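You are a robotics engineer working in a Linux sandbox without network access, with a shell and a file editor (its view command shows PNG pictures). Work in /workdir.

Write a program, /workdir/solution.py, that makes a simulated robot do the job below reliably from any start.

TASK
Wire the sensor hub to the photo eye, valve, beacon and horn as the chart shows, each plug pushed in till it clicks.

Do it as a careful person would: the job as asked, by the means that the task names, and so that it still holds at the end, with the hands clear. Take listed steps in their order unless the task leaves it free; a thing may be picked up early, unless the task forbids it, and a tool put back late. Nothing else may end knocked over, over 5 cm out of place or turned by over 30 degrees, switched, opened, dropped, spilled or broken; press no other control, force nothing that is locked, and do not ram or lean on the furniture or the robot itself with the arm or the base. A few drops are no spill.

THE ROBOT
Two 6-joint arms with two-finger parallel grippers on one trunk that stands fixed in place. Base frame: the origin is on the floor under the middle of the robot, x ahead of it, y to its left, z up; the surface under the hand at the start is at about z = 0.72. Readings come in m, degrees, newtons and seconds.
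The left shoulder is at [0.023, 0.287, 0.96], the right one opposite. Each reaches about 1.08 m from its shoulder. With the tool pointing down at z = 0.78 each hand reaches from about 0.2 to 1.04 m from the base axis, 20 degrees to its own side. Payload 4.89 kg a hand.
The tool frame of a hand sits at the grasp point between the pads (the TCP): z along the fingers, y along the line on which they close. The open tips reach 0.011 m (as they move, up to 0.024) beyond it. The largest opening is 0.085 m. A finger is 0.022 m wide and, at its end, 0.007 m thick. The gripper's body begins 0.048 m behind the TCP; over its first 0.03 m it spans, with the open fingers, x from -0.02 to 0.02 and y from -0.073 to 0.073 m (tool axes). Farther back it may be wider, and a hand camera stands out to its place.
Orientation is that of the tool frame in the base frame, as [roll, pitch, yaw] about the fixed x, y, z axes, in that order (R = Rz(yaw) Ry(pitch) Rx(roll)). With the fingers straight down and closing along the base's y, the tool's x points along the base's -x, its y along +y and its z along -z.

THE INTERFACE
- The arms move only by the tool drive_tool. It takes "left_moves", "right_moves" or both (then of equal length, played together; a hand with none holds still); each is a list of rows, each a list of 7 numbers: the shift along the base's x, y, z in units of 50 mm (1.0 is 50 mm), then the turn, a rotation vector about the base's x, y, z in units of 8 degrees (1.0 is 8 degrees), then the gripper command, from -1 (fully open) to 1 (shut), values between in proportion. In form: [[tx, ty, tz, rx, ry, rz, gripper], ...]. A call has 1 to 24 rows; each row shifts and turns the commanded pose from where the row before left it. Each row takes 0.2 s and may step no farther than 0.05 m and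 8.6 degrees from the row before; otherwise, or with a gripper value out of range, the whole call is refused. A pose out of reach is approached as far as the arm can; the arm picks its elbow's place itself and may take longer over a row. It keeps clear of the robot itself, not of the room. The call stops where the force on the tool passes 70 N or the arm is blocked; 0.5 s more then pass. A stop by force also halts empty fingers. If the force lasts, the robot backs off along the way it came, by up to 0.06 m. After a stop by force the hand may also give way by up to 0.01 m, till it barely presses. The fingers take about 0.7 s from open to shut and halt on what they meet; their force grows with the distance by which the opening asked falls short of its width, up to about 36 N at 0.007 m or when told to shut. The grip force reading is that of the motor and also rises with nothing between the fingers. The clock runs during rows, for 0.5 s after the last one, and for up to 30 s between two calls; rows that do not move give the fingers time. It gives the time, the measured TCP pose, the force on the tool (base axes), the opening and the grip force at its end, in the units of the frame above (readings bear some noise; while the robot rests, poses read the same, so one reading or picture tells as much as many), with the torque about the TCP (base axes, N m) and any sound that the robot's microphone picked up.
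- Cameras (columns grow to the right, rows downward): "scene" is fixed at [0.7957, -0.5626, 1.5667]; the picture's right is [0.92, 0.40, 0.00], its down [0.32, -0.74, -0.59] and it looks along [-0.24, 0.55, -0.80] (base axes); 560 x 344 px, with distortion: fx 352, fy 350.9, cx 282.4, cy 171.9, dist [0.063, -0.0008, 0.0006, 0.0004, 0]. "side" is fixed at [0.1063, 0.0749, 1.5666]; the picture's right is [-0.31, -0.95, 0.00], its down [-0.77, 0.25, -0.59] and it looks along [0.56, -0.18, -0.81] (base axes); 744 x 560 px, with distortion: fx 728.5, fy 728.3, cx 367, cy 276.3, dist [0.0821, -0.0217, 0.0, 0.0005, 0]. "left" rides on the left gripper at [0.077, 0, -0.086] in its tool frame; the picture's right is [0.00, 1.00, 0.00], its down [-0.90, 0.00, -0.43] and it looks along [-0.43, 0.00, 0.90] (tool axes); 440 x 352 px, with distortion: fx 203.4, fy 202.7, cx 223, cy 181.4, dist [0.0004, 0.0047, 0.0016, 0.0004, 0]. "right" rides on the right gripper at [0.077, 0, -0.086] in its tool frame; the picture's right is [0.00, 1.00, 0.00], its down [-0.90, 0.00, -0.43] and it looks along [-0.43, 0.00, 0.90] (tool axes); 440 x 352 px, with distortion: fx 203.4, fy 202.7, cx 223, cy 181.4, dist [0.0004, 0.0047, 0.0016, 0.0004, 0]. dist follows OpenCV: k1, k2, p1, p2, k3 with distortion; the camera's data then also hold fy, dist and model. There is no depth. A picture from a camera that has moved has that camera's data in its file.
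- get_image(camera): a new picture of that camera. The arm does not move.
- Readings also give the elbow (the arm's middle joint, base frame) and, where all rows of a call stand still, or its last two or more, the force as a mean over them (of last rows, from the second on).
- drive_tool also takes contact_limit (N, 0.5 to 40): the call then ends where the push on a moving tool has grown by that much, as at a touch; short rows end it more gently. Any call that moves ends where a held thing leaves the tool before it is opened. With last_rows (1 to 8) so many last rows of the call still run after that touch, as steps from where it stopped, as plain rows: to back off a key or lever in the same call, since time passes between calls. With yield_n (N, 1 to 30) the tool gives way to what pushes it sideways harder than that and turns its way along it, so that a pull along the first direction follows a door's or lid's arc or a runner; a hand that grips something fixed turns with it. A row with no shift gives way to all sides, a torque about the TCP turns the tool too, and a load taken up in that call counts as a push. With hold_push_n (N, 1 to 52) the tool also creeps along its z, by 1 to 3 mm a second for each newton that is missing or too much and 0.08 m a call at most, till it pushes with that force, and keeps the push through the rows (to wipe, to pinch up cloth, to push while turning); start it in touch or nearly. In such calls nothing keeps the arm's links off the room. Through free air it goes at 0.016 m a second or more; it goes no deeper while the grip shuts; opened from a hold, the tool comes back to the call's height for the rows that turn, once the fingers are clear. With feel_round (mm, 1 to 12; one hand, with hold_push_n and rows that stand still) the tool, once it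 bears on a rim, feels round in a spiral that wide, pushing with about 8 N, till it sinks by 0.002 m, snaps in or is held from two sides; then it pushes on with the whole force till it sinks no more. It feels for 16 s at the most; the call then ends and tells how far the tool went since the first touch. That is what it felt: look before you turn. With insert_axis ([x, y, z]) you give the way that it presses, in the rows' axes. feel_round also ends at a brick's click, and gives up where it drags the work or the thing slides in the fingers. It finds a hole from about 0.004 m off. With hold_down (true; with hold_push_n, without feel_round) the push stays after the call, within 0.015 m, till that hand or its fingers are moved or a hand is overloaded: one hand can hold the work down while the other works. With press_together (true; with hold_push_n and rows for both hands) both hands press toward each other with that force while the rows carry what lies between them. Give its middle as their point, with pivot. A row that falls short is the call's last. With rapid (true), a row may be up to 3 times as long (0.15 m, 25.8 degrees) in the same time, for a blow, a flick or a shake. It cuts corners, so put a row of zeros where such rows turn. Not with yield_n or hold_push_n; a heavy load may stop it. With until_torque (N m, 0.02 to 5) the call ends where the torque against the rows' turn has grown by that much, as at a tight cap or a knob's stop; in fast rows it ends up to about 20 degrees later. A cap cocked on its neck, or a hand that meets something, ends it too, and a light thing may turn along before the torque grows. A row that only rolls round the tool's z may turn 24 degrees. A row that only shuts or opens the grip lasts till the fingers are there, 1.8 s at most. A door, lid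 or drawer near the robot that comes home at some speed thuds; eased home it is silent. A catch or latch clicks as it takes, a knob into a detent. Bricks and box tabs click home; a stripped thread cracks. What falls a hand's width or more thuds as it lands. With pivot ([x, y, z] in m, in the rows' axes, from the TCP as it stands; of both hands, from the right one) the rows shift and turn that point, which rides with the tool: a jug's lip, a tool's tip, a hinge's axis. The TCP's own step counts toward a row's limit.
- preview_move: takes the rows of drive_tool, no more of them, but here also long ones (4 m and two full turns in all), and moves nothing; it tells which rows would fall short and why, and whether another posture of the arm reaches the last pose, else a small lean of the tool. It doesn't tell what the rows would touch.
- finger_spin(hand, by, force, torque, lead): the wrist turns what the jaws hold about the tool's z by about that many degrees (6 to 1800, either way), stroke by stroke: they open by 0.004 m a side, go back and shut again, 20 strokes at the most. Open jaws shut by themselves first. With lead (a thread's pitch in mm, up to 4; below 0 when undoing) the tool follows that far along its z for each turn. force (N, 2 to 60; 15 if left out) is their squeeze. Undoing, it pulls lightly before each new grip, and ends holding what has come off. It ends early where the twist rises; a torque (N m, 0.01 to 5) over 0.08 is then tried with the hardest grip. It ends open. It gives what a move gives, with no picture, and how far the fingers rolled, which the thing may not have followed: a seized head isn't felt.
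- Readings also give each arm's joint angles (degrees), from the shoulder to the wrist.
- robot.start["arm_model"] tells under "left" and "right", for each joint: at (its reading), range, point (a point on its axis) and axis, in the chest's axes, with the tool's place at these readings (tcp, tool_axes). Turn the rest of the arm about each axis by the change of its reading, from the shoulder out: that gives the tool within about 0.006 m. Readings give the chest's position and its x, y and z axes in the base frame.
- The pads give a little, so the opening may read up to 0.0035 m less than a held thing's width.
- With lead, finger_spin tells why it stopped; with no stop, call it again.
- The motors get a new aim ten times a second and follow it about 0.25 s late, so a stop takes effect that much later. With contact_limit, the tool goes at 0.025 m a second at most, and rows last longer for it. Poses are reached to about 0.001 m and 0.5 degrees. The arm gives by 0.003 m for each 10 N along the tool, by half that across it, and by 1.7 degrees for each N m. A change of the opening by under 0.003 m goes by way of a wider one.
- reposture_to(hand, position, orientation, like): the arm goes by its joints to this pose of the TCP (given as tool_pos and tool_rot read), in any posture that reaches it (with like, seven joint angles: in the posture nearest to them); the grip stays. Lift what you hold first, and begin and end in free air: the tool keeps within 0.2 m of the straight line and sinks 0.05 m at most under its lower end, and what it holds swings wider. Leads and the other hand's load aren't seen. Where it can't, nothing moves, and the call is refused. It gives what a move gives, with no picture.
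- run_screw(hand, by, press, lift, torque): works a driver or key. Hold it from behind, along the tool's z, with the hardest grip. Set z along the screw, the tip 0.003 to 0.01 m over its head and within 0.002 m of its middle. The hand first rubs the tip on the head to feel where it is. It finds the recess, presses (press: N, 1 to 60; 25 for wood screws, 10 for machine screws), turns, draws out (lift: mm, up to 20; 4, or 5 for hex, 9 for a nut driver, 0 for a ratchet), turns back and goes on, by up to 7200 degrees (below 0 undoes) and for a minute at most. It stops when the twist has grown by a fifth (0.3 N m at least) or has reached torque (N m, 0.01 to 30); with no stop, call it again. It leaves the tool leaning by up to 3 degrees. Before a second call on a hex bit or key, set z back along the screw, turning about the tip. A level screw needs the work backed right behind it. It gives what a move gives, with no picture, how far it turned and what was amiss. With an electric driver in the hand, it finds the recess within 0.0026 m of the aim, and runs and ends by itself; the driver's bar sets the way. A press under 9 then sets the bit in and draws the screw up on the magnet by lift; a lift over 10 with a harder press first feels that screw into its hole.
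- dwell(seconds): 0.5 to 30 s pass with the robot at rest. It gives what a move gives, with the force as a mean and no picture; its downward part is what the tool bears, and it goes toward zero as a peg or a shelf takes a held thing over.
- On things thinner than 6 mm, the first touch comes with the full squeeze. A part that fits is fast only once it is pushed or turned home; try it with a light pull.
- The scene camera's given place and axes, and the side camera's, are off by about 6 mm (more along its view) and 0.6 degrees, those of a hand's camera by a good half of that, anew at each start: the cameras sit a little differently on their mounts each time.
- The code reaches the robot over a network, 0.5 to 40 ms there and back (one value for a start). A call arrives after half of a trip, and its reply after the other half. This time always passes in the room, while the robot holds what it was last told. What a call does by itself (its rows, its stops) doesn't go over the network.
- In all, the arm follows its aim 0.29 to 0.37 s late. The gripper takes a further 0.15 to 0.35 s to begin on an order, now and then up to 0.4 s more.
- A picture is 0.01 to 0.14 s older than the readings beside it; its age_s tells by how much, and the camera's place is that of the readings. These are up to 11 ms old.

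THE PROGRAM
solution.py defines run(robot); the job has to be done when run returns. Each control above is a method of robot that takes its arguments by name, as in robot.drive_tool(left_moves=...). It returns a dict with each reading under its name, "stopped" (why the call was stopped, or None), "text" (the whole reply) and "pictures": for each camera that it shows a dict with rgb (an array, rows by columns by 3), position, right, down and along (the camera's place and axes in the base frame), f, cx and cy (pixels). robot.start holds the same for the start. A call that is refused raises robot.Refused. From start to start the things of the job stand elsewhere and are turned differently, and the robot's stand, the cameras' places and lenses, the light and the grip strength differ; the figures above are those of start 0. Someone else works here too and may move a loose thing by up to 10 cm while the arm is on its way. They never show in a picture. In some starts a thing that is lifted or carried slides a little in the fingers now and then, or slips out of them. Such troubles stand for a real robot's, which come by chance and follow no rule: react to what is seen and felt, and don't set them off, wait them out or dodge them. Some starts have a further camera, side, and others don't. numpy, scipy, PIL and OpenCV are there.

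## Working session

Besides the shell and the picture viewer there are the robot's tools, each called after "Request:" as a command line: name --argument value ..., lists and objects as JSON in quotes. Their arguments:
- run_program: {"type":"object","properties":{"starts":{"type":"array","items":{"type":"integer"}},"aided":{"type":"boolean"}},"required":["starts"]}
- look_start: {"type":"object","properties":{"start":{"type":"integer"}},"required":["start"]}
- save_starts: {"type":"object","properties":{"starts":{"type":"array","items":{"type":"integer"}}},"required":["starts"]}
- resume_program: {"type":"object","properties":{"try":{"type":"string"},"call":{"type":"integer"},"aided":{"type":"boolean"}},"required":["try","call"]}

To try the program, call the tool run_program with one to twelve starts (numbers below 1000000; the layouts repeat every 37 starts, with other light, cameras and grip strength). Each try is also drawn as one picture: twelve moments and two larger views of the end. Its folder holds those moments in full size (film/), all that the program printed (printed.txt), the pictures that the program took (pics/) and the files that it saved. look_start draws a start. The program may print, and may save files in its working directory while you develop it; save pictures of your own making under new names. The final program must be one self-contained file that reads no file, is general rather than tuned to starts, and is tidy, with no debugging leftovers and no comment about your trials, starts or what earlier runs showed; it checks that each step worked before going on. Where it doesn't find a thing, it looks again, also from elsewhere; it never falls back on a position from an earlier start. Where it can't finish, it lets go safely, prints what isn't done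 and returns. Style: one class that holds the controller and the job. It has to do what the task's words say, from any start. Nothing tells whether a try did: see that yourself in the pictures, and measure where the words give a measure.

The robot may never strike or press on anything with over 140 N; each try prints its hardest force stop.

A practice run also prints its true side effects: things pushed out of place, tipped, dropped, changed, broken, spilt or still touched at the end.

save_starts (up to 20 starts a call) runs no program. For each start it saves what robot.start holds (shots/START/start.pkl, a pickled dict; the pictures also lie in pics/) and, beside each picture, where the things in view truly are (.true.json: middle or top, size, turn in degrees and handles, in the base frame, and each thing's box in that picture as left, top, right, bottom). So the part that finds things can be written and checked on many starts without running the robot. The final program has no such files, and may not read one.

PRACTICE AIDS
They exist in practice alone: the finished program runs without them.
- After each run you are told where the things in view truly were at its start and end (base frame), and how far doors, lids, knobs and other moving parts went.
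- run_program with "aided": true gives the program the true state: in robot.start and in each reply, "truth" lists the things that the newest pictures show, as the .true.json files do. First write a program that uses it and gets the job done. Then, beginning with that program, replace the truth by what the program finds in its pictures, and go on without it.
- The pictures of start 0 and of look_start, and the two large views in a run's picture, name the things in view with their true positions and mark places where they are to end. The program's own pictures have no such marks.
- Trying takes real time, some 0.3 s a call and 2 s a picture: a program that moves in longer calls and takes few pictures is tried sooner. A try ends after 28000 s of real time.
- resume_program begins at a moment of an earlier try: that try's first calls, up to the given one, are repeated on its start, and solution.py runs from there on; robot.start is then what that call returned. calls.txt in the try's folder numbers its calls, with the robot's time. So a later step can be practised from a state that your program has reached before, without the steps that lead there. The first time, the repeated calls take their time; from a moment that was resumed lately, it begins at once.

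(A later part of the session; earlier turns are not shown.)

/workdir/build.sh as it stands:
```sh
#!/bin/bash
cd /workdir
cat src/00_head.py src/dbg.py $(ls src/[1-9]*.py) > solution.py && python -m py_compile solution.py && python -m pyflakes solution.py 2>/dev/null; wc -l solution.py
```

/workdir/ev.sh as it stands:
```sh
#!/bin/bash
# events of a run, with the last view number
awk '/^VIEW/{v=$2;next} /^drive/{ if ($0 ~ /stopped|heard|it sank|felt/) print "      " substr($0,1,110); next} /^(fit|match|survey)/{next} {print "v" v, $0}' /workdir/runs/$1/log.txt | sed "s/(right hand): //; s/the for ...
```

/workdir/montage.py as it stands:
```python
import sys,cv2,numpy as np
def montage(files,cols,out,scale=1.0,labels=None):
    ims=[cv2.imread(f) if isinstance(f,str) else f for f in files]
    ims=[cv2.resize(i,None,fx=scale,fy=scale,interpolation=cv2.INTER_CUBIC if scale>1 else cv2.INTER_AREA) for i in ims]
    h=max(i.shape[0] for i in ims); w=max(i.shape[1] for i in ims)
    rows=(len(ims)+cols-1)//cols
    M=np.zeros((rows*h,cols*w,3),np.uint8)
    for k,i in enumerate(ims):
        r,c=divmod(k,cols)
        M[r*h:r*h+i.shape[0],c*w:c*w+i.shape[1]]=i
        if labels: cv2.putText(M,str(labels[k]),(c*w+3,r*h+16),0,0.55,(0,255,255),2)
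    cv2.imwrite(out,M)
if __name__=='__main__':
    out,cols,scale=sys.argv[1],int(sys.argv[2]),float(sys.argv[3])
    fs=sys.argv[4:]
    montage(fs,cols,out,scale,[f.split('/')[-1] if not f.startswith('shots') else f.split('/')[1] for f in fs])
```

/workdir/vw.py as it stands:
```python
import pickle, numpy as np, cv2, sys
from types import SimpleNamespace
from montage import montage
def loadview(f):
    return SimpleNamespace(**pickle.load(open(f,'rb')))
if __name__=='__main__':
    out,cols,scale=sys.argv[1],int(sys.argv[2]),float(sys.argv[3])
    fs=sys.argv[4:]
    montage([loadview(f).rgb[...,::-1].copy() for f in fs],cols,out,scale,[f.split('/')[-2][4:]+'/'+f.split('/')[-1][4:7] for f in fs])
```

Request:
run_program --starts '[770,773,741,742,745,746,747,750]'

```text
start 770: the program ran to its end; ended at 952 s after 434 calls; force stops 0; side effects: none; picture: runs/016_start770/film.png
truly, at the start (base frame, m): lead with red plugs middle [0.789, 0.09, 0.723]; red plug middle [0.626, 0.245, 0.727], turned -117.0 degrees; red plug middle [0.951, -0.066, 0.727], turned -138.0 degrees; lead with green plugs middle [0.621, 0.01, 0.723]; green plug middle [0.758, -0.167, 0.727], turned 48.0 degrees; green plug middle [0.482, 0.187, 0.727], turned -131.0 degrees; lead with white plugs middle [0.754, 0.061, 0.723]; white plug middle [0.591, 0.215, 0.727], turned 36.0 degrees; white plug middle [0.914, -0.097, 0.727], turned -142.0 degrees; lead with blue plugs middle [0.687, 0.106, 0.725]; blue plug middle [0.806, -0.085, 0.727], turned -147.0 degrees; blue plug middle [0.558, 0.289, 0.727], turned -140.0 degrees; wiring chart middle [0.987, 0.269, 0.853], turned -36.0 degrees; clamp plate middle [0.983, -0.346, 0.726], turned -45.0 degrees
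truly, at the end (base frame, m): lead with red plugs middle [0.76, 0.015, 0.74]; red plug middle [0.767, 0.149, 0.749], turned -41.0 degrees; red plug middle [0.924, -0.009, 0.749], turned -45.0 degrees; lead with green plugs middle [0.678, 0.111, 0.741]; green plug middle [0.797, 0.119, 0.75], turned -53.0 degrees; green plug middle [0.635, 0.28, 0.75], turned 138.0 degrees; lead with white plugs middle [0.824, -0.052, 0.734]; white plug middle [0.826, 0.09, 0.75], turned -48.0 degrees; white plug middle [0.988, -0.072, 0.75], turned 136.0 degrees; lead with blue plugs middle [0.716, 0.053, 0.736]; blue plug middle [0.856, 0.06, 0.75], turned -64.0 degrees; blue plug middle [0.699, 0.217, 0.75], turned 133.0 degrees; wiring chart middle [0.987, 0.269, 0.853], turned -36.0 degrees
All eight plugs clicked home.
setbacks {'eye': 1, 'port 1': 2.5, 'port 3': 3.25, 'port 4': 2} clock 952.2 views 121

start 773: the program ran to its end; ended at 818 s after 396 calls; force stops 0; side effects: none; picture: runs/016_start773/film.png
truly, at the start (base frame, m): lead with red plugs middle [0.779, -0.027, 0.723]; red plug middle [0.624, 0.136, 0.727], turned -125.0 degrees; red plug middle [0.934, -0.19, 0.727], turned -140.0 degrees; lead with green plugs middle [0.819, 0.011, 0.725]; green plug middle [0.972, -0.153, 0.727], turned -138.0 degrees; green plug middle [0.664, 0.174, 0.727], turned -135.0 degrees; lead with white plugs middle [0.711, 0.116, 0.723]; white plug middle [0.545, 0.267, 0.727], turned 40.0 degrees; white plug middle [0.875, -0.038, 0.727], turned 60.0 degrees; lead with blue plugs middle [0.695, -0.04, 0.723]; blue plug middle [0.847, -0.205, 0.727], turned 43.0 degrees; blue plug middle [0.541, 0.124, 0.727], turned 42.0 degrees
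truly, at the end (base frame, m): lead with red plugs middle [0.767, -0.004, 0.733]; red plug middle [0.767, 0.149, 0.75], turned 137.0 degrees; red plug middle [0.925, -0.008, 0.75], turned 137.0 degrees; lead with green plugs middle [0.643, 0.122, 0.735]; green plug middle [0.796, 0.119, 0.751], turned 24.0 degrees; green plug middle [0.635, 0.281, 0.75], turned -47.0 degrees; lead with white plugs middle [0.822, -0.047, 0.734]; white plug middle [0.825, 0.089, 0.749], turned 145.0 degrees; white plug middle [0.988, -0.072, 0.75], turned 135.0 degrees; lead with blue plugs middle [0.701, 0.062, 0.737]; blue plug middle [0.856, 0.06, 0.75], turned -44.0 degrees; blue plug middle [0.698, 0.218, 0.75], turned 138.0 degrees; wiring chart middle [1.018, 0.281, 0.853], turned -28.0 degrees
All eight plugs clicked home.
setbacks {'port 2': 3.25, 'port 3': 1, 'beacon': 1.5, 'horn': 1.25} clock 818.2 views 108

start 741: the program ran to its end; ended at 654 s after 319 calls; force stops 0; side effects: none; picture: runs/016_start741/film.png
truly, at the start (base frame, m): lead with red plugs middle [0.782, -0.01, 0.723]; red plug middle [0.638, 0.163, 0.727], turned -138.0 degrees; red plug middle [0.933, -0.176, 0.727], turned -134.0 degrees; lead with green plugs middle [0.762, -0.079, 0.723]; green plug middle [0.916, -0.242, 0.727], turned 54.0 degrees; green plug middle [0.607, 0.084, 0.727], turned -126.0 degrees; lead with white plugs middle [0.839, 0.035, 0.723]; white plug middle [0.668, 0.18, 0.727], turned 42.0 degrees; white plug middle [1.01, -0.111, 0.727], turned -143.0 degrees; lead with blue plugs middle [0.684, 0.059, 0.723]; blue plug middle [0.822, -0.118, 0.727], turned 67.0 degrees; blue plug middle [0.544, 0.235, 0.727], turned -1.0 degrees
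truly, at the end (base frame, m): lead with red plugs middle [0.767, -0.004, 0.735]; red plug middle [0.767, 0.149, 0.75], turned -64.0 degrees; red plug middle [0.925, -0.009, 0.75], turned 134.0 degrees; lead with green plugs middle [0.644, 0.121, 0.735]; green plug middle [0.797, 0.119, 0.75], turned 135.0 degrees; green plug middle [0.635, 0.281, 0.75], turned -45.0 degrees; lead with white plugs middle [0.829, -0.064, 0.735]; white plug middle [0.826, 0.09, 0.75], turned -48.0 degrees; white plug middle [0.988, -0.072, 0.75], turned 132.0 degrees; lead with blue plugs middle [0.702, 0.062, 0.737]; blue plug middle [0.856, 0.06, 0.75], turned 135.0 degrees; blue plug middle [0.698, 0.218, 0.75], turned -45.0 degrees; wiring chart middle [0.955, 0.36, 0.853], turned -52.0 degrees
All eight plugs clicked home.
setbacks {'eye': 1, 'valve': 1, 'port 1': 0.25, 'horn': 1.5} clock 653.7 views 87

start 742: the program ran to its end; ended at 641 s after 301 calls; force stops 0; side effects: none; picture: runs/016_start742/film.png
truly, at the start (base frame, m): lead with red plugs middle [0.794, 0.058, 0.723]; red plug middle [0.631, 0.213, 0.727], turned -124.0 degrees; red plug middle [0.956, -0.097, 0.727], turned -137.0 degrees; lead with green plugs middle [0.603, -0.026, 0.723]; green plug middle [0.756, -0.19, 0.727], turned 54.0 degrees; green plug middle [0.448, 0.137, 0.727], turned -127.0 degrees; lead with white plugs middle [0.752, -0.044, 0.723]; white plug middle [0.616, 0.135, 0.727], turned 32.0 degrees; white plug middle [0.887, -0.224, 0.727], turned 174.0 degrees; lead with blue plugs middle [0.645, 0.0, 0.723]; blue plug middle [0.797, -0.165, 0.727], turned 44.0 degrees; blue plug middle [0.491, 0.164, 0.727], turned 42.0 degrees; wiring chart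 middle [0.931, 0.294, 0.853], turned -28.0 degrees
truly, at the end (base frame, m): lead with red plugs middle [0.736, -0.045, 0.736]; red plug middle [0.732, 0.114, 0.75], turned 135.0 degrees; red plug middle [0.889, -0.044, 0.75], turned -45.0 degrees; lead with green plugs middle [0.607, 0.086, 0.736]; green plug middle [0.761, 0.084, 0.75], turned -47.0 degrees; green plug middle [0.6, 0.246, 0.75], turned 142.0 degrees; lead with white plugs middle [0.795, -0.1, 0.735]; white plug middle [0.791, 0.054, 0.75], turned -45.0 degrees; white plug middle [0.953, -0.108, 0.75], turned 135.0 degrees; lead with blue plugs middle [0.667, 0.026, 0.735]; blue plug middle [0.821, 0.025, 0.75], turned -48.0 degrees; blue plug middle [0.663, 0.182, 0.75], turned 141.0 degrees; wiring chart middle [0.931, 0.294, 0.853], turned -28.0 degrees
All eight plugs clicked home.
setbacks {'valve': 1, 'port 1': 0.25, 'port 3': 2, 'beacon': 0.25} clock 641.2 views 83

start 745: the program ran to its end; ended at 696 s after 329 calls; force stops 0; side effects: none; picture: runs/016_start745/film.png
truly, at the start (base frame, m): lead with red plugs middle [0.718, 0.081, 0.723]; red plug middle [0.556, 0.236, 0.727], turned -123.0 degrees; red plug middle [0.881, -0.075, 0.727], turned -137.0 degrees; lead with green plugs middle [0.739, -0.081, 0.724]; green plug middle [0.917, -0.216, 0.727], turned 55.0 degrees; green plug middle [0.556, 0.048, 0.728], turned 71.0 degrees; lead with white plugs middle [0.774, -0.006, 0.723]; white plug middle [0.607, 0.144, 0.727], turned 43.0 degrees; white plug middle [0.94, -0.158, 0.727], turned -170.0 degrees; lead with blue plugs middle [0.645, -0.046, 0.723]; blue plug middle [0.775, -0.229, 0.727], turned 36.0 degrees; blue plug middle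 [0.515, 0.138, 0.727], turned 35.0 degrees
truly, at the end (base frame, m): lead with red plugs middle [0.731, -0.039, 0.734]; red plug middle [0.732, 0.114, 0.75], turned 154.0 degrees; red plug middle [0.889, -0.044, 0.75], turned -47.0 degrees; lead with green plugs middle [0.607, 0.086, 0.735]; green plug middle [0.761, 0.084, 0.75], turned -34.0 degrees; green plug middle [0.6, 0.246, 0.75], turned -44.0 degrees; lead with white plugs middle [0.792, -0.096, 0.736]; white plug middle [0.791, 0.054, 0.75], turned 132.0 degrees; white plug middle [0.953, -0.108, 0.75], turned -48.0 degrees; lead with blue plugs middle [0.666, 0.026, 0.738]; blue plug middle [0.821, 0.024, 0.75], turned 125.0 degrees; blue plug middle [0.663, 0.182, 0.75], turned -48.0 degrees; wiring chart middle [0.955, 0.181, 0.853], turned -47.0 degrees
All eight plugs clicked home.
setbacks {'port 3': 2.25, 'beacon': 0.25, 'horn': 1.25} clock 695.9 views 88

start 746: the program ran to its end; ended at 1077 s after 524 calls; force stops 0; side effects: none; picture: runs/016_start746/film.png
truly, at the start (base frame, m): lead with red plugs middle [0.722, 0.075, 0.723]; red plug middle [0.563, 0.234, 0.727], turned -125.0 degrees; red plug middle [0.881, -0.084, 0.727], turned -139.0 degrees; lead with green plugs middle [0.703, -0.074, 0.724]; green plug middle [0.883, -0.208, 0.727], turned 51.0 degrees; green plug middle [0.518, 0.054, 0.728], turned 69.0 degrees; lead with white plugs middle [0.719, 0.037, 0.723]; white plug middle [0.561, 0.195, 0.727], turned 40.0 degrees; white plug middle [0.878, -0.123, 0.727], turned -173.0 degrees; lead with blue plugs middle [0.638, -0.061, 0.723]; blue plug middle [0.783, -0.233, 0.727], turned 60.0 degrees; blue plug middle [0.491, 0.108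, 0.727], turned 6.0 degrees; clamp plate middle [0.948, -0.382, 0.726], turned -45.0 degrees
truly, at the end (base frame, m): lead with red plugs middle [0.729, -0.036, 0.733]; red plug middle [0.731, 0.113, 0.749], turned -175.0 degrees; red plug middle [0.889, -0.044, 0.75], turned 151.0 degrees; lead with green plugs middle [0.632, 0.084, 0.736]; green plug middle [0.761, 0.084, 0.75], turned -49.0 degrees; green plug middle [0.599, 0.246, 0.749], turned 143.0 degrees; lead with white plugs middle [0.815, -0.024, 0.752]; white plug middle [0.79, 0.055, 0.749], turned -55.0 degrees; white plug middle [0.952, -0.107, 0.75], turned 132.0 degrees; lead with blue plugs middle [0.674, 0.022, 0.737]; blue plug middle [0.821, 0.025, 0.75], turned -45.0 degrees; blue plug middle [0.663, 0.182, 0.75], turned 135.0 degrees
All eight plugs clicked home.
setbacks {'valve': 8.25, 'port 2': 4.25, 'beacon': 0.25} clock 1077.3 views 132

start 747: the program ran to its end; ended at 773 s after 357 calls; force stops 0; side effects: none; picture: runs/016_start747/film.png
truly, at the start (base frame, m): lead with red plugs middle [0.79, 0.005, 0.725]; red plug middle [0.661, 0.189, 0.727], turned -146.0 degrees; red plug middle [0.927, -0.174, 0.727], turned -138.0 degrees; lead with green plugs middle [0.648, -0.112, 0.723]; green plug middle [0.8, -0.277, 0.727], turned 54.0 degrees; green plug middle [0.494, 0.052, 0.727], turned -127.0 degrees; lead with white plugs middle [0.728, 0.09, 0.723]; white plug middle [0.562, 0.239, 0.727], turned 37.0 degrees; white plug middle [0.895, -0.061, 0.727], turned -153.0 degrees; lead with blue plugs middle [0.641, 0.025, 0.723]; blue plug middle [0.801, -0.132, 0.727], turned 46.0 degrees; blue plug middle [0.48, 0.183, 0.727],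 turned 45.0 degrees
truly, at the end (base frame, m): lead with red plugs middle [0.728, -0.035, 0.736]; red plug middle [0.731, 0.113, 0.75], turned 124.0 degrees; red plug middle [0.889, -0.044, 0.75], turned 140.0 degrees; lead with green plugs middle [0.607, 0.086, 0.737]; green plug middle [0.761, 0.083, 0.751], turned 116.0 degrees; green plug middle [0.599, 0.246, 0.75], turned -48.0 degrees; lead with white plugs middle [0.795, -0.102, 0.737]; white plug middle [0.791, 0.054, 0.751], turned 134.0 degrees; white plug middle [0.953, -0.108, 0.75], turned -45.0 degrees; lead with blue plugs middle [0.668, 0.026, 0.736]; blue plug middle [0.821, 0.025, 0.75], turned 135.0 degrees; blue plug middle [0.663, 0.182, 0.75], turned -45.0 degrees
All eight plugs clicked home.
setbacks {'eye': 1, 'valve': 1, 'port 1': 1.25, 'port 2': 1.25, 'port 3': 0.25, 'horn': 0.25} clock 773.3 views 95

start 750: the program ran to its end; ended at 854 s after 403 calls; force stops 0; side effects: none; picture: runs/016_start750/film.png
truly, at the start (base frame, m): lead with red plugs middle [0.826, -0.003, 0.723]; red plug middle [0.679, 0.168, 0.727], turned -123.0 degrees; red plug middle [0.971, -0.174, 0.727], turned -165.0 degrees; lead with green plugs middle [0.749, -0.13, 0.723]; green plug middle [0.927, -0.266, 0.727], turned 64.0 degrees; green plug middle [0.569, 0.006, 0.727], turned -117.0 degrees; lead with white plugs middle [0.713, 0.081, 0.723]; white plug middle [0.548, 0.233, 0.727], turned 38.0 degrees; white plug middle [0.874, -0.076, 0.727], turned -175.0 degrees; lead with blue plugs middle [0.645, 0.008, 0.723]; blue plug middle [0.806, -0.148, 0.727], turned 47.0 degrees; blue plug middle [0.483, 0.164, 0.727], turned 45.0 degrees; wiring chart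 middle [0.873, 0.289, 0.853], turned -37.0 degrees
truly, at the end (base frame, m): lead with red plugs middle [0.725, -0.03, 0.735]; red plug middle [0.731, 0.113, 0.75], turned 132.0 degrees; red plug middle [0.889, -0.044, 0.75], turned 134.0 degrees; lead with green plugs middle [0.606, 0.086, 0.738]; green plug middle [0.761, 0.084, 0.751], turned 45.0 degrees; green plug middle [0.599, 0.246, 0.75], turned 143.0 degrees; lead with white plugs middle [0.793, -0.098, 0.734]; white plug middle [0.791, 0.054, 0.75], turned -49.0 degrees; white plug middle [0.952, -0.108, 0.751], turned 131.0 degrees; lead with blue plugs middle [0.668, 0.026, 0.736]; blue plug middle [0.821, 0.025, 0.751], turned 131.0 degrees; blue plug middle [0.663, 0.182, 0.75], turned -49.0 degrees; wiring chart middle [0.873, 0.289, 0.853], turned -37.0 degrees
All eight plugs clicked home.
setbacks {'port 1': 0.25, 'port 2': 3.5, 'port 4': 1.25, 'horn': 0.5} clock 854.0 views 103
```

```bash
cd /workdir && ./build.sh; python an.py 016 | cut -c1-330
```

```text
1469 solution.py
== 016_start741 14 tasks
 v14 white horn (337, -11): h46; draw lever59->(260,-100,h17)
 v18 white horn (257, -80): h46; DROP front [242.6 -43.5 49.1]; SLID[-21.0, 1.0, 0.0141][-45.0, 0.0, 0.0]; SETBACK
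 v24 blue valve (-278, -113): h174; DROP high [-159.4 -68.4 90.1]; SLID[-21.5, 1.0, 0.0143][-45.0, 0.0, 0.0002]; SETBACK
 v42 white horn (315, -78): h38; draw lever27->(260,-100,h32)
 v46 red port 1 (-157, -98): h175; draw lever27->(-100,-100,h170)
 v68 green eye (-125, -178): h165; DROP front [-247.2 -38.9 48.5]; SLID[-21.0, 1.0, 0.0145][-43.0, 0.82, 0.0]; SETBACK
== 016_start742 13 tasks
 v8 red beacon (240, -7): h2; draw lever122->(200,-120,h-36)
 v18 red port 1 (-201, -39): h150; draw lever27->(-190,-120,h184)
 v28 white port 3 (-107, -104): h159; DROP front [ 20.7 -39.8 48.5]; SLID[-22.0, 1.0, 0.0138][-45.0, 0.0, 0.0001]; SETBACK
 v34 white port 3 (-46, -56): h132; DROP front [ 20. -38. 47.5]; SLID[-22.5, 0.96, 0.0146][-45.0, 0.0, 0.0001]; SETBACK
 v52 blue valve (-262, -149): h180; DROP high [-161.5 -66.8 88.8]; SLID[-21.0, 1.0, 0.0142][-45.0, 0.0, 0.0002]; SETBACK
== 016_start745 14 tasks
 v14 red beacon (249, -20): h40; draw lever123->(230,-100,h13)
 v24 white port 3 (-173, -82): h185; DROP high [ 21.3 -69.2 87.2]; SLID[-21.5, 0.99, 0.014][-45.0, 0.0, 0.0]; SETBACK
 v36 white horn (310, -81): h24; draw lever27->(260,-100,h20)
 v40 white horn (260, -100): h20; DROP side [227.2 -42.6 95.5]; SLID[-22.5, 1.0, 0.0145][-45.0, 0.0, 0.0002]; SETBACK
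 v52 white port 3 (-56, -99): h145; draw lever53->(-10,-100,h147)
 v57 white port 3 (11, -91): h109; DROP high [ 20.1 -67.3 88.8]; SLID[-22.5, 1.0, 0.0143][-45.0, 0.0, 0.0001]; SETBACK
== 016_start746 23 tasks
 v14 red beacon (250, -30): h26; draw lever38->(250,-110,h5)
 v42 green port 2 (108, -186): h357; depth1.5; DROP high [-21.6 -70.2 90.9]; SLID[-20.5, 1.0, 0.0144][-45.0, 0.0, 0.0]; SETBACK
 v48 green port 2 (28, -83): h44; draw lever27->(-100,-100,h76); hold width 0.0179 [ 8. -101.7 32.8]; SETBACK
 v52 green port 2 (24, -78): h50; slide_out [ -2.7 -107.1 0. ] 39 60 60 0; HOOKED [ -37.5 -154. 96.5] [ 0.6 1.6 -1.8]
 v56 green port 2 (13, -139): h43; pushed [-0.4 -5.1 0.2]; felt [ 0.1 -4.9 0.6]; levelled 0.9 [-0.1 -4.8 -0. ]; levelled 0.4 [-0.4 -4.9 0.3]; levelled 1.3 [-0.3 -4.8 -0.1]; SETBACK
 v62 green port 2 (27, -124): h36; pushed [-0.5 -4.8 0.5]; felt [-0.8 -3.4 2.8]; levelled 4.1 [-0.4 -4.5 -1.9]; levelled 2.1 [-0.5 -4.3 0.8]; levelled 6.2 [-0.6 -4.4 -1.3]; SETBACK
 v74 blue valve (-229, -219): h176; DROP side [-162.9 -43.3 101.3]; SLID[-21.0, 1.0, 0.0144][-45.0, 0.0, 0.0]; SETBACK
 v86 blue valve (-233, -73): h129; depth1.7; width 0.0035; SETBACK
 v90 blue valve (-231, -75): h126; slide_out [-200.5 -116.3 0. ] 53 60 60 0
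 v94 blue valve (-200, -123): h128; depth1.8; DROP side [-185.8 -43.3 102.7]; SLID[-20.0, 1.0, 0.014][-45.0, 0.0, 0.0]; SETBACK
 v100 blue valve (-256, -70): h130; depth-8.4; SETBACK
 v104 blue valve (-256, -73): h128; draw lever27->(-180,-100,h146); shift stopped [-227.1 -96.7 70.7] stopped in row 1 (right ha; SETBACK
 v108 blue valve (-249, -77): h127; SLID[-14.0, 1.0, 0.0144][-21.5, 1.0, 0.0144]; SETBACK
 v114 blue valve (-249, -103): h131; depth-4.0; SETBACK
 v118 blue valve (-252, -105): h135; draw lever27->(-260,-150,h172); shift stopped [-234.8 -127.3 67.7] stopped in row 3 (right h; SETBACK
 v122 blue valve (-255, -112): h139; depth1.9; ok; seated eye [ 0.1 -5.7 -0.1] 90 0.92; pressed eye [-0.3 -2.4 2.4] 0.0143
== 016_start747 16 tasks
 v8 white horn aside (173, -25): h3; draw lever59->(160,-100,h-23)
 v18 red port 1 (-186, -6): h168; draw lever98->(-190,-100,h188); hold width 0.0001 [-95.7 -37.1 30.6]; SETBACK
 v22 red port 1 (-187, -6): h166; draw lever68->(-190,-100,h187)
 v26 white port 3 (-284, -30): h177; draw lever-24->(-230,-200,h226)
 v30 blue valve (-286, -147): h182; DROP front [-159.3 -39.1 47.3]; SLID[-21.5, 1.0, 0.0139][-45.0, 0.0, 0.0001]; SETBACK
 v66 green eye (-143, -216): h162; DROP front [-251. -39.5 48.1]; SLID[-21.0, 1.0, 0.0146][-45.0, 0.0, 0.0]; SETBACK
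 v72 green port 2 (102, -228): h355; DROP high [-22.5 -68.8 88.5]; SLID[-21.0, 1.0, 0.0143][-45.0, 0.0, 0.0002]; SETBACK
 v84 green port 2 (38, -85): h42; slide_out [ 9.6 -110.5 0. ] 38 60 60 0; HOOKED [ -31.6 -152.6 83.5] [ 0.5 2.3 -1.3]
== 016_start750 18 tasks
 v8 white horn aside (169, -49): h360; draw lever73->(160,-100,h-17)
 v18 red port 1 (-185, -5): h181; draw lever76->(-180,-100,h196)
 v34 white horn (313, -88): h24; draw lever27->(260,-100,h24)
 v56 blue port 4 (108, -180): h12; draw lever118->(100,-230,h0)
 v60 green port 2 (103, -204): h352; DROP front [-20.2 -40. 48.3]; SLID[-21.0, 1.0, 0.0139][-45.0, 0.0, 0.0]; SETBACK
 v66 green port 2 (25, -55): h53; slide_out [ -2. -88.9 0. ] 43 85 85 0; HOOKED [ -52.2 -155.9 78.6] [ 0.8 1.5 -0.7]; HOOKED [ -46.7 -149.1 87.2] [ 0.8 1.6 -0.7]
 v70 green port 2 (12, -119): h47; depth0.9; nudge [-14.6 13.7 0. ]; SETBACK
 v74 green port 2 (-3, -109): h55; DROP side [-17.6 -44.7 98.3]; HEARD thud; SLID[-20.0, 1.0, 0.0144][-45.0, 0.07, 0.0001]; SETBACK
 v80 green port 2 (9, -50): h62; slide_out [ -3.7 -73.4 7. ] 27 65 65 0
 v90 blue port 4 (106, -241): h16; DROP high [ 63.4 -68.5 88.6]; SLID[-21.5, 1.0, 0.0147][-45.0, 0.0, 0.0]; SETBACK
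== 016_start770 19 tasks
 v14 red port 1 (-226, -48): h182; DROP front [-63.1 -41.9 50.1]; SLID[-21.0, 1.0, 0.014][-39.5, 1.0, 0.0]; SETBACK
 v32 red port 1 (-39, -115): h30; loops 390; draw lever0->(-90,-170,h298)
 v36 white port 3 (-128, -99): h177; draw lever27->(-90,-110,h174); hold width 0.0182 [ -99.2 -102.7 35.2]; SETBACK
 v41 white port 3 (-130, -98): h175; draw lever78->(-90,-110,h174); hold width 0.001 [ -51.4 -115.3 27.9]; SETBACK
 v46 white port 3 (-129, -97): h174; draw lever42->(-90,-110,h173)
 v51 white port 3 (-98, -106): h165; draw lever-24->(0,-100,h146); hold width 0.0145 [-118.4 -99.2 27.3]; SETBACK
 v55 green eye (-288, -192): h172; DROP front [-246.9 -39.6 48.7]; SLID[-20.5, 1.0, 0.0145][-45.0, 0.0, 0.0001]; SETBACK
 v67 green eye (-303, -22): h119; ok; lost
 v78 blue port 4 (196, -170): h4; DROP high [ 60. -70.7 89.6]; SLID[-21.0, 0.97, 0.0146][-45.0, 0.0, 0.0]; SETBACK; lost
 v89 blue port 4 (162, -91): h40; depth-0.5; nudge [ 12. -16. -0.]; SETBACK
 v99 white port 3 (-99, -106): h154; pushed [ 0.4 -10.3 -0.9]; felt [ 0.3 0.2 -3.2] heard: snap
 v106 red port 1 (-103, -212): h294; loops 294; draw lever0->(-200,-110,h224)
 v110 red port 1 (-176, -129): h231; depth0.7; nudge [10.5 -9.2 0. ]; SETBACK
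 v114 red port 1 (-168, -139): h234; SLID[-9.5, 1.0, 0.0145][-21.0, 1.0, 0.0145]; pushed [ 0.2 -11.5 -0.3]; felt [-0.1 -0.6 -3.3] heard: snap; seated beacon [-1.4 -3.7 -0.1] 86 0.78
== 016_start773 18 tasks
 v8 white port 3 (-300, -90): h182; DROP high [ 18.8 -70.3 87.7]; SLID[-20.5, 1.0, 0.0143][-45.0, 0.0, 0.0001]; SETBACK
 v14 white horn (218, -30): h7; draw lever90->(230,-110,h-6)
 v18 white horn (232, -90): h6; depth1.0; nudge [-2.6 19.8 0. ]; SETBACK
 v40 green port 2 (125, -130): h5; depth1.9; DROP high [-20.6 -70. 92.3]; SLID[-17.0, 1.0, 0.0146][-45.0, 0.0, 0.0]; SETBACK
 v46 green port 2 (18, -50): h84; slide_out [ 14.2 -79.6 17.9] 27 85 85 0; SETBACK
 v50 green port 2 (17, -52): h86; slide_out [ -16.7 -162.4 0. ] 118 85 85 0
 v60 red beacon (294, -143): h0; DROP high [150.1 -71.2 85.5]; HEARD thud; SLID[-20.0, 1.0, 0.0145][-45.0, 0.0, 0.0]; SETBACK; lost
 v71 red beacon (246, -67): h53; slide_out [230.5 -89.4 7. ] 27 70 70 0
 v75 red beacon (217, -128): h25; draw lever27->(190,-100,h35)
 v85 green port 2 (5, -149): h52; draw lever0->(-100,-130,h64); hold width 0.0219 [ 4.2 -147. 32.9]; SETBACK
```

```bash
cd /workdir && R=runs/016_start746; python vw.py /tmp/a.png 4 1.05 $R/view05[6-9].pkl $R/view06[0-9].pkl $R/view070.pkl $R/view071.pkl; ./ev.sh 016_start746 | awk '/^v56/,/^v73/' | cut -c1-130
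```

```text
v56 TASK green port 2  [  12.8 -138.9    7. ]
v58 inspect green [  12.6 -139.1    7.7] 42.7 -2.1 0.84
v58   flat [  12.8 -138.7    7. ] 42.0 -0.0 0.84
v58 take 1.7 3.8 3 0
v59 held -21.0 1.0 0.0146
v60 held -21.5 1.0 0.0141
      drive 467.3 [-21.4 -23.8  50.2] [ 1.8 -3.5  0.9] 0.0141 stopped in row 12 the force on the tool 
v60 pushed [-0.4 -5.1  0.2] 
v60 felt [ 0.1 -4.9  0.6] 
      drive 488.3 [-21.  -23.9  50. ] [-0.6 -1.3 -1.2] 0.0141 stopped in row 5 the force on the tool c
v60 levelled 0.9 [-0.1 -4.8 -0. ] 
      drive 490.9 [-21.4 -23.8  50.3] [-0.1 -2.3 -0.4] 0.0141 stopped in row 6 the force on the tool c
v60 levelled 0.4 [-0.4 -4.9  0.3] 
      drive 493.6 [-21.2 -24.   49.9] [-1.5 -2.5  0.4] 0.0141 stopped in row 6 the force on the tool c
v60 levelled 1.3 [-0.3 -4.8 -0.1] 
v60 SETBACK
v62 TASK green port 2  [  27.  -123.5    7. ]
v64 inspect green [  28.1 -125.4    8.6] 36.1 -1.3 0.85
v64   flat [  28.3 -124.7    7. ] 35.7 -0.0 0.84
      drive 526.8 [  28.3 -124.7   24.3] [0.8 0.1 0.4] 0.0225 stopped in row 7 the force on the tool c
v64 take -1.0 6.5 3 0
v65 held -20.5 1.0 0.014
v66 held -22.0 1.0 0.014
      drive 541.3 [-21.4 -23.9  48.1] [ 0.5 -2.1  0.1] 0.014 stopped in row 14 the force on the tool c
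v66 pushed [-0.5 -4.8  0.5] 
      drive 558.7 [-21.7 -22.5  50.4] [-0.8 -2.8  0.1] 0.014 stopped in row 10 it sank and bears again
v66 felt [-0.8 -3.4  2.8] 
      drive 561.4 [-21.4 -24.8  45.7] [ 1.4 -2.7 -3.1] 0.014 stopped in row 6 the force on the tool ch
v66 levelled 4.1 [-0.4 -4.5 -1.9] 
      drive 564.2 [-21.4 -24.   48.4] [-1.3 -4.2 -4.5] 0.014 stopped in row 6 the force on the tool ch
v66 levelled 2.1 [-0.5 -4.3  0.8] 
      drive 566.9 [-21.5 -25.4  46.2] [ 0.4 -3.8  0.3] 0.014 stopped in row 5 the force on the tool ch
v66 levelled 6.2 [-0.6 -4.4 -1.3] 
v66 SETBACK
v68 TASK green port 2  [  26.4 -126.1    7. ]
v70 inspect green [  26.2 -126.1    7.6] 35.4 -1.0 0.85
v70   flat [  26.4 -125.8    7. ] 35.0 -0.0 0.85
v70 take 1.2 4.3 3 0
v71 held -21.0 1.0 0.0141
v72 held -22.0 1.0 0.0145
      drive 613.5 [-21.5 -18.5  48.9] [ -1.3 -18.5   3. ] 0.0139  ['heard: snap']
v72 pushed [-0.6  0.6 -0.6] heard: snap
v74 TASK blue valve  [-229.  -218.8    7. ]
v76 inspect blue [-229.3 -218.5    6.9] 176.0 1.0 0.8
v76   flat [-229.2 -218.5    7. ] 175.6 0.0 0.79
v76 take 1.2 4.2 3 0
v77 held -21.0 1.0 0.0144
v77 DROP side [-162.9  -43.3  101.3]
v78 held -45.0 0.0 0.0
v78 SETBACK
v80 TASK blue port 4  [ 112.9 -213.5    7. ]
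v82 inspect blue [ 113.1 -213.3    6.8] -0.2 -0.2 0.81
v82   flat [ 113.1 -213.4    7. ] -0.3 0.0 0.81
v82 take -0.2 5.7 3 0
v83 held -21.0 1.0 0.0144
v84 held -22.5 1.0 0.014
      drive 705.9 [ 62.7 -20.6  47.9] [-1.8 -2.5 -0.5] 0.014 stopped in row 13 the force on the tool c
v84 pushed [-0.3  0.4 -0.3] heard: snap
v86 TASK blue valve  [-233.1  -73.4    7. ]
v88 inspect blue [-233.9  -72.9    7.5] 128.8 -0.8 0.64
v88   flat [-234.   -72.6    7. ] 129.1 -0.0 0.63
      drive 731.8 [-233.3  -72.8   29.1] [-0.2 -0.1  1.6] 0.022 stopped in row 7 the force on the tool
v88 take 3.8 1.7 3 0
v88   width 0.0035
v88 SETBACK
v90 TASK blue valve  [-231.4  -74.8    7. ]
v92 inspect blue [-232.4  -74.2    6.8] 125.5 -1.5 0.68
v92   flat [-232.5  -74.2    7. ] 126.1 -0.0 0.68
v92 slide_out [-200.5 -116.3    0. ] 53 60 60 0
      drive 763.5 [-201.4 -116.5   24.4] [ 0.7 -0.1  0.7] 0.0137 stopped in row 8 the force on the too
v94 TASK blue valve  [-199.6 -123.     7. ]
v96 inspect blue [-199.5 -122.9    7.9] 128.1 -3.2 0.77
v96   flat [-199.5 -122.3    7. ] 129.0 -0.0 0.76
      drive 796.3 [-198.6 -122.1   29. ] [-1.1  0.4  1.4] 0.0215 stopped in row 7 the force on the too
v96 take 3.7 1.8 3 0
v97 held -20.0 1.0 0.014
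v97 DROP side [-185.8  -43.3  102.7]
v98 held -45.0 0.0 0.0
v98 SETBACK
v100 TASK blue valve  [-255.6  -70.3    7. ]
v102 inspect blue [-255.9  -69.9    7.2] 129.9 -1.0 0.8
v102   flat [-255.9  -69.7    7. ] 130.5 -0.0 0.8
      drive 845.2 [-252.4  -72.8   38.8] [ 0.4 -1.8  2.1] 0.0219 stopped in row 5 the force on the too
v102 take 12.9 -8.4 8 0
v102 SETBACK
v104 TASK blue valve  [-256.1  -72.9    7. ]
v106 inspect blue [-256.8  -73.     7.5] 128.0 0.2 0.76
v106   flat [-256.8  -72.7    7. ] 128.0 -0.0 0.76
v106 draw_out [-239.   -93.1    7. ] 128 0 27 to [-180. -100.    7.] 146
      drive 883.2 [-227.1  -96.7   70.7] [-0.8  0.6 -0.9] 0.0078 stopped in row 1 the force on the too
v106 shift stopped [-227.1  -96.7   70.7] stopped in row 1 touch
      drive 885.9 [-226.6  -96.7   27.3] [-0.4  0.   0.5] 0.0078 stopped in row 5 the force on the too
v106 SETBACK
v108 TASK blue valve  [-248.6  -77.     6.9]
v110 inspect blue [-247.8  -76.8    6.6] 126.7 -0.6 0.67
v110   flat [-247.9  -76.9    7. ] 127.1 -0.0 0.67
v110 take -0.6 6.1 3 0
v111 held -14.0 1.0 0.0144
      drive 919.4 [-247.   -78.3   68.2] [-0.5  0.9 -3.5] 0.0144 stopped in row 4 the force on the too
v112 held -21.5 1.0 0.0144
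v112 SETBACK
v114 TASK blue valve  [-249.  -102.7    7. ]
v116 inspect blue [-249.3 -102.1    7.2] 131.4 1.8 0.76
v116   flat [-249.2 -102.1    7. ] 130.6 0.0 0.76
      drive 953.1 [-247.1 -103.7   34.7] [0.3 1.  0.6] 0.0221 stopped in row 6 the force on the tool c
v116 take 9.5 -4.0 3 0
v116 SETBACK
v118 TASK blue valve  [-252.1 -105.4    7. ]
v120 inspect blue [-252.8 -104.9    7. ] 134.7 0.5 0.78
v120   flat [-252.8 -104.9    7. ] 134.4 0.0 0.78
v120 draw_out [-232.8 -123.1    7. ] 134 0 27 to [-260. -150.    7.] 172
      drive 989.1 [-234.8 -127.3   67.7] [-0.9 -0.8 -0.1] 0.0091 stopped in row 3 the force on the too
v120 shift stopped [-234.8 -127.3   67.7] stopped in row 3 touch
v120 SETBACK
v122 TASK blue valve  [-254.9 -112.     7. ]
v124 inspect blue [-255.3 -112.     7.3] 138.9 0.9 0.8
v124   flat [-255.3 -111.9    7. ] 138.8 0.0 0.79
      drive 1020.3 [-253.9 -113.6   28.8] [-0.5 -0.1  2.7] 0.0225 stopped in row 7 the force on the to
v124 take 3.6 1.9 3 0
v125 held -21.0 1.0 0.0144
v126 held -21.0 1.0 0.0144
      drive 1035.6 [-160.2  -22.4   52.1] [-1.7 -3.  -1.1] 0.0144 stopped in row 13 the force on the t
v126 pushed [-0.3 -1.3 -0.4] heard: snap
v129 seated port 1 [ 0.5 -2.5 -0.1] 92 0.86
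v129 seated beacon [-0.1 -1.7 -0.1] 91 0.86
v129 seated port 2 [ 0.2 -1.8 -0.1] 89 0.87
v129 seated eye [ 0.1 -5.7 -0.1] 90 0.92
v129 seated port 3 [-0.1 -1.3 -0.1] 88 0.77
v129 seated horn [-1.2 -0.6  0. ] 85 0.89
v129 seated port 4 [ 0.7 -1.6 -0.1] 89 0.85
v129 seated valve [ 0.1 -1.4 -0. ] 91 0.86
      drive 1059.2 [-250.3  -23.8   50. ] [-2.2 -2.5  0.4] 0.0143 stopped in row 7 the force on the to
v129 pressed eye [-0.3 -2.4  2.4] 0.0143
v132 seated port 1 [ 0.5 -2.8 -0.1] 92 0.85
v132 seated beacon [ 0.2 -2.  -0.1] 91 0.87
v132 seated port 2 [ 0.1 -2.  -0.1] 89 0.87
v132 seated eye [ 0.4 -2.3 -0.1] 90 0.9
v132 seated port 3 [-0.4 -1.4 -0.1] 88 0.77
v132 seated horn [-1.3 -1.   0. ] 86 0.88
v132 seated port 4 [ 0.3 -1.7 -0.1] 89 0.85
v132 seated valve [ 0.3 -1.3 -0. ] 91 0.87
```

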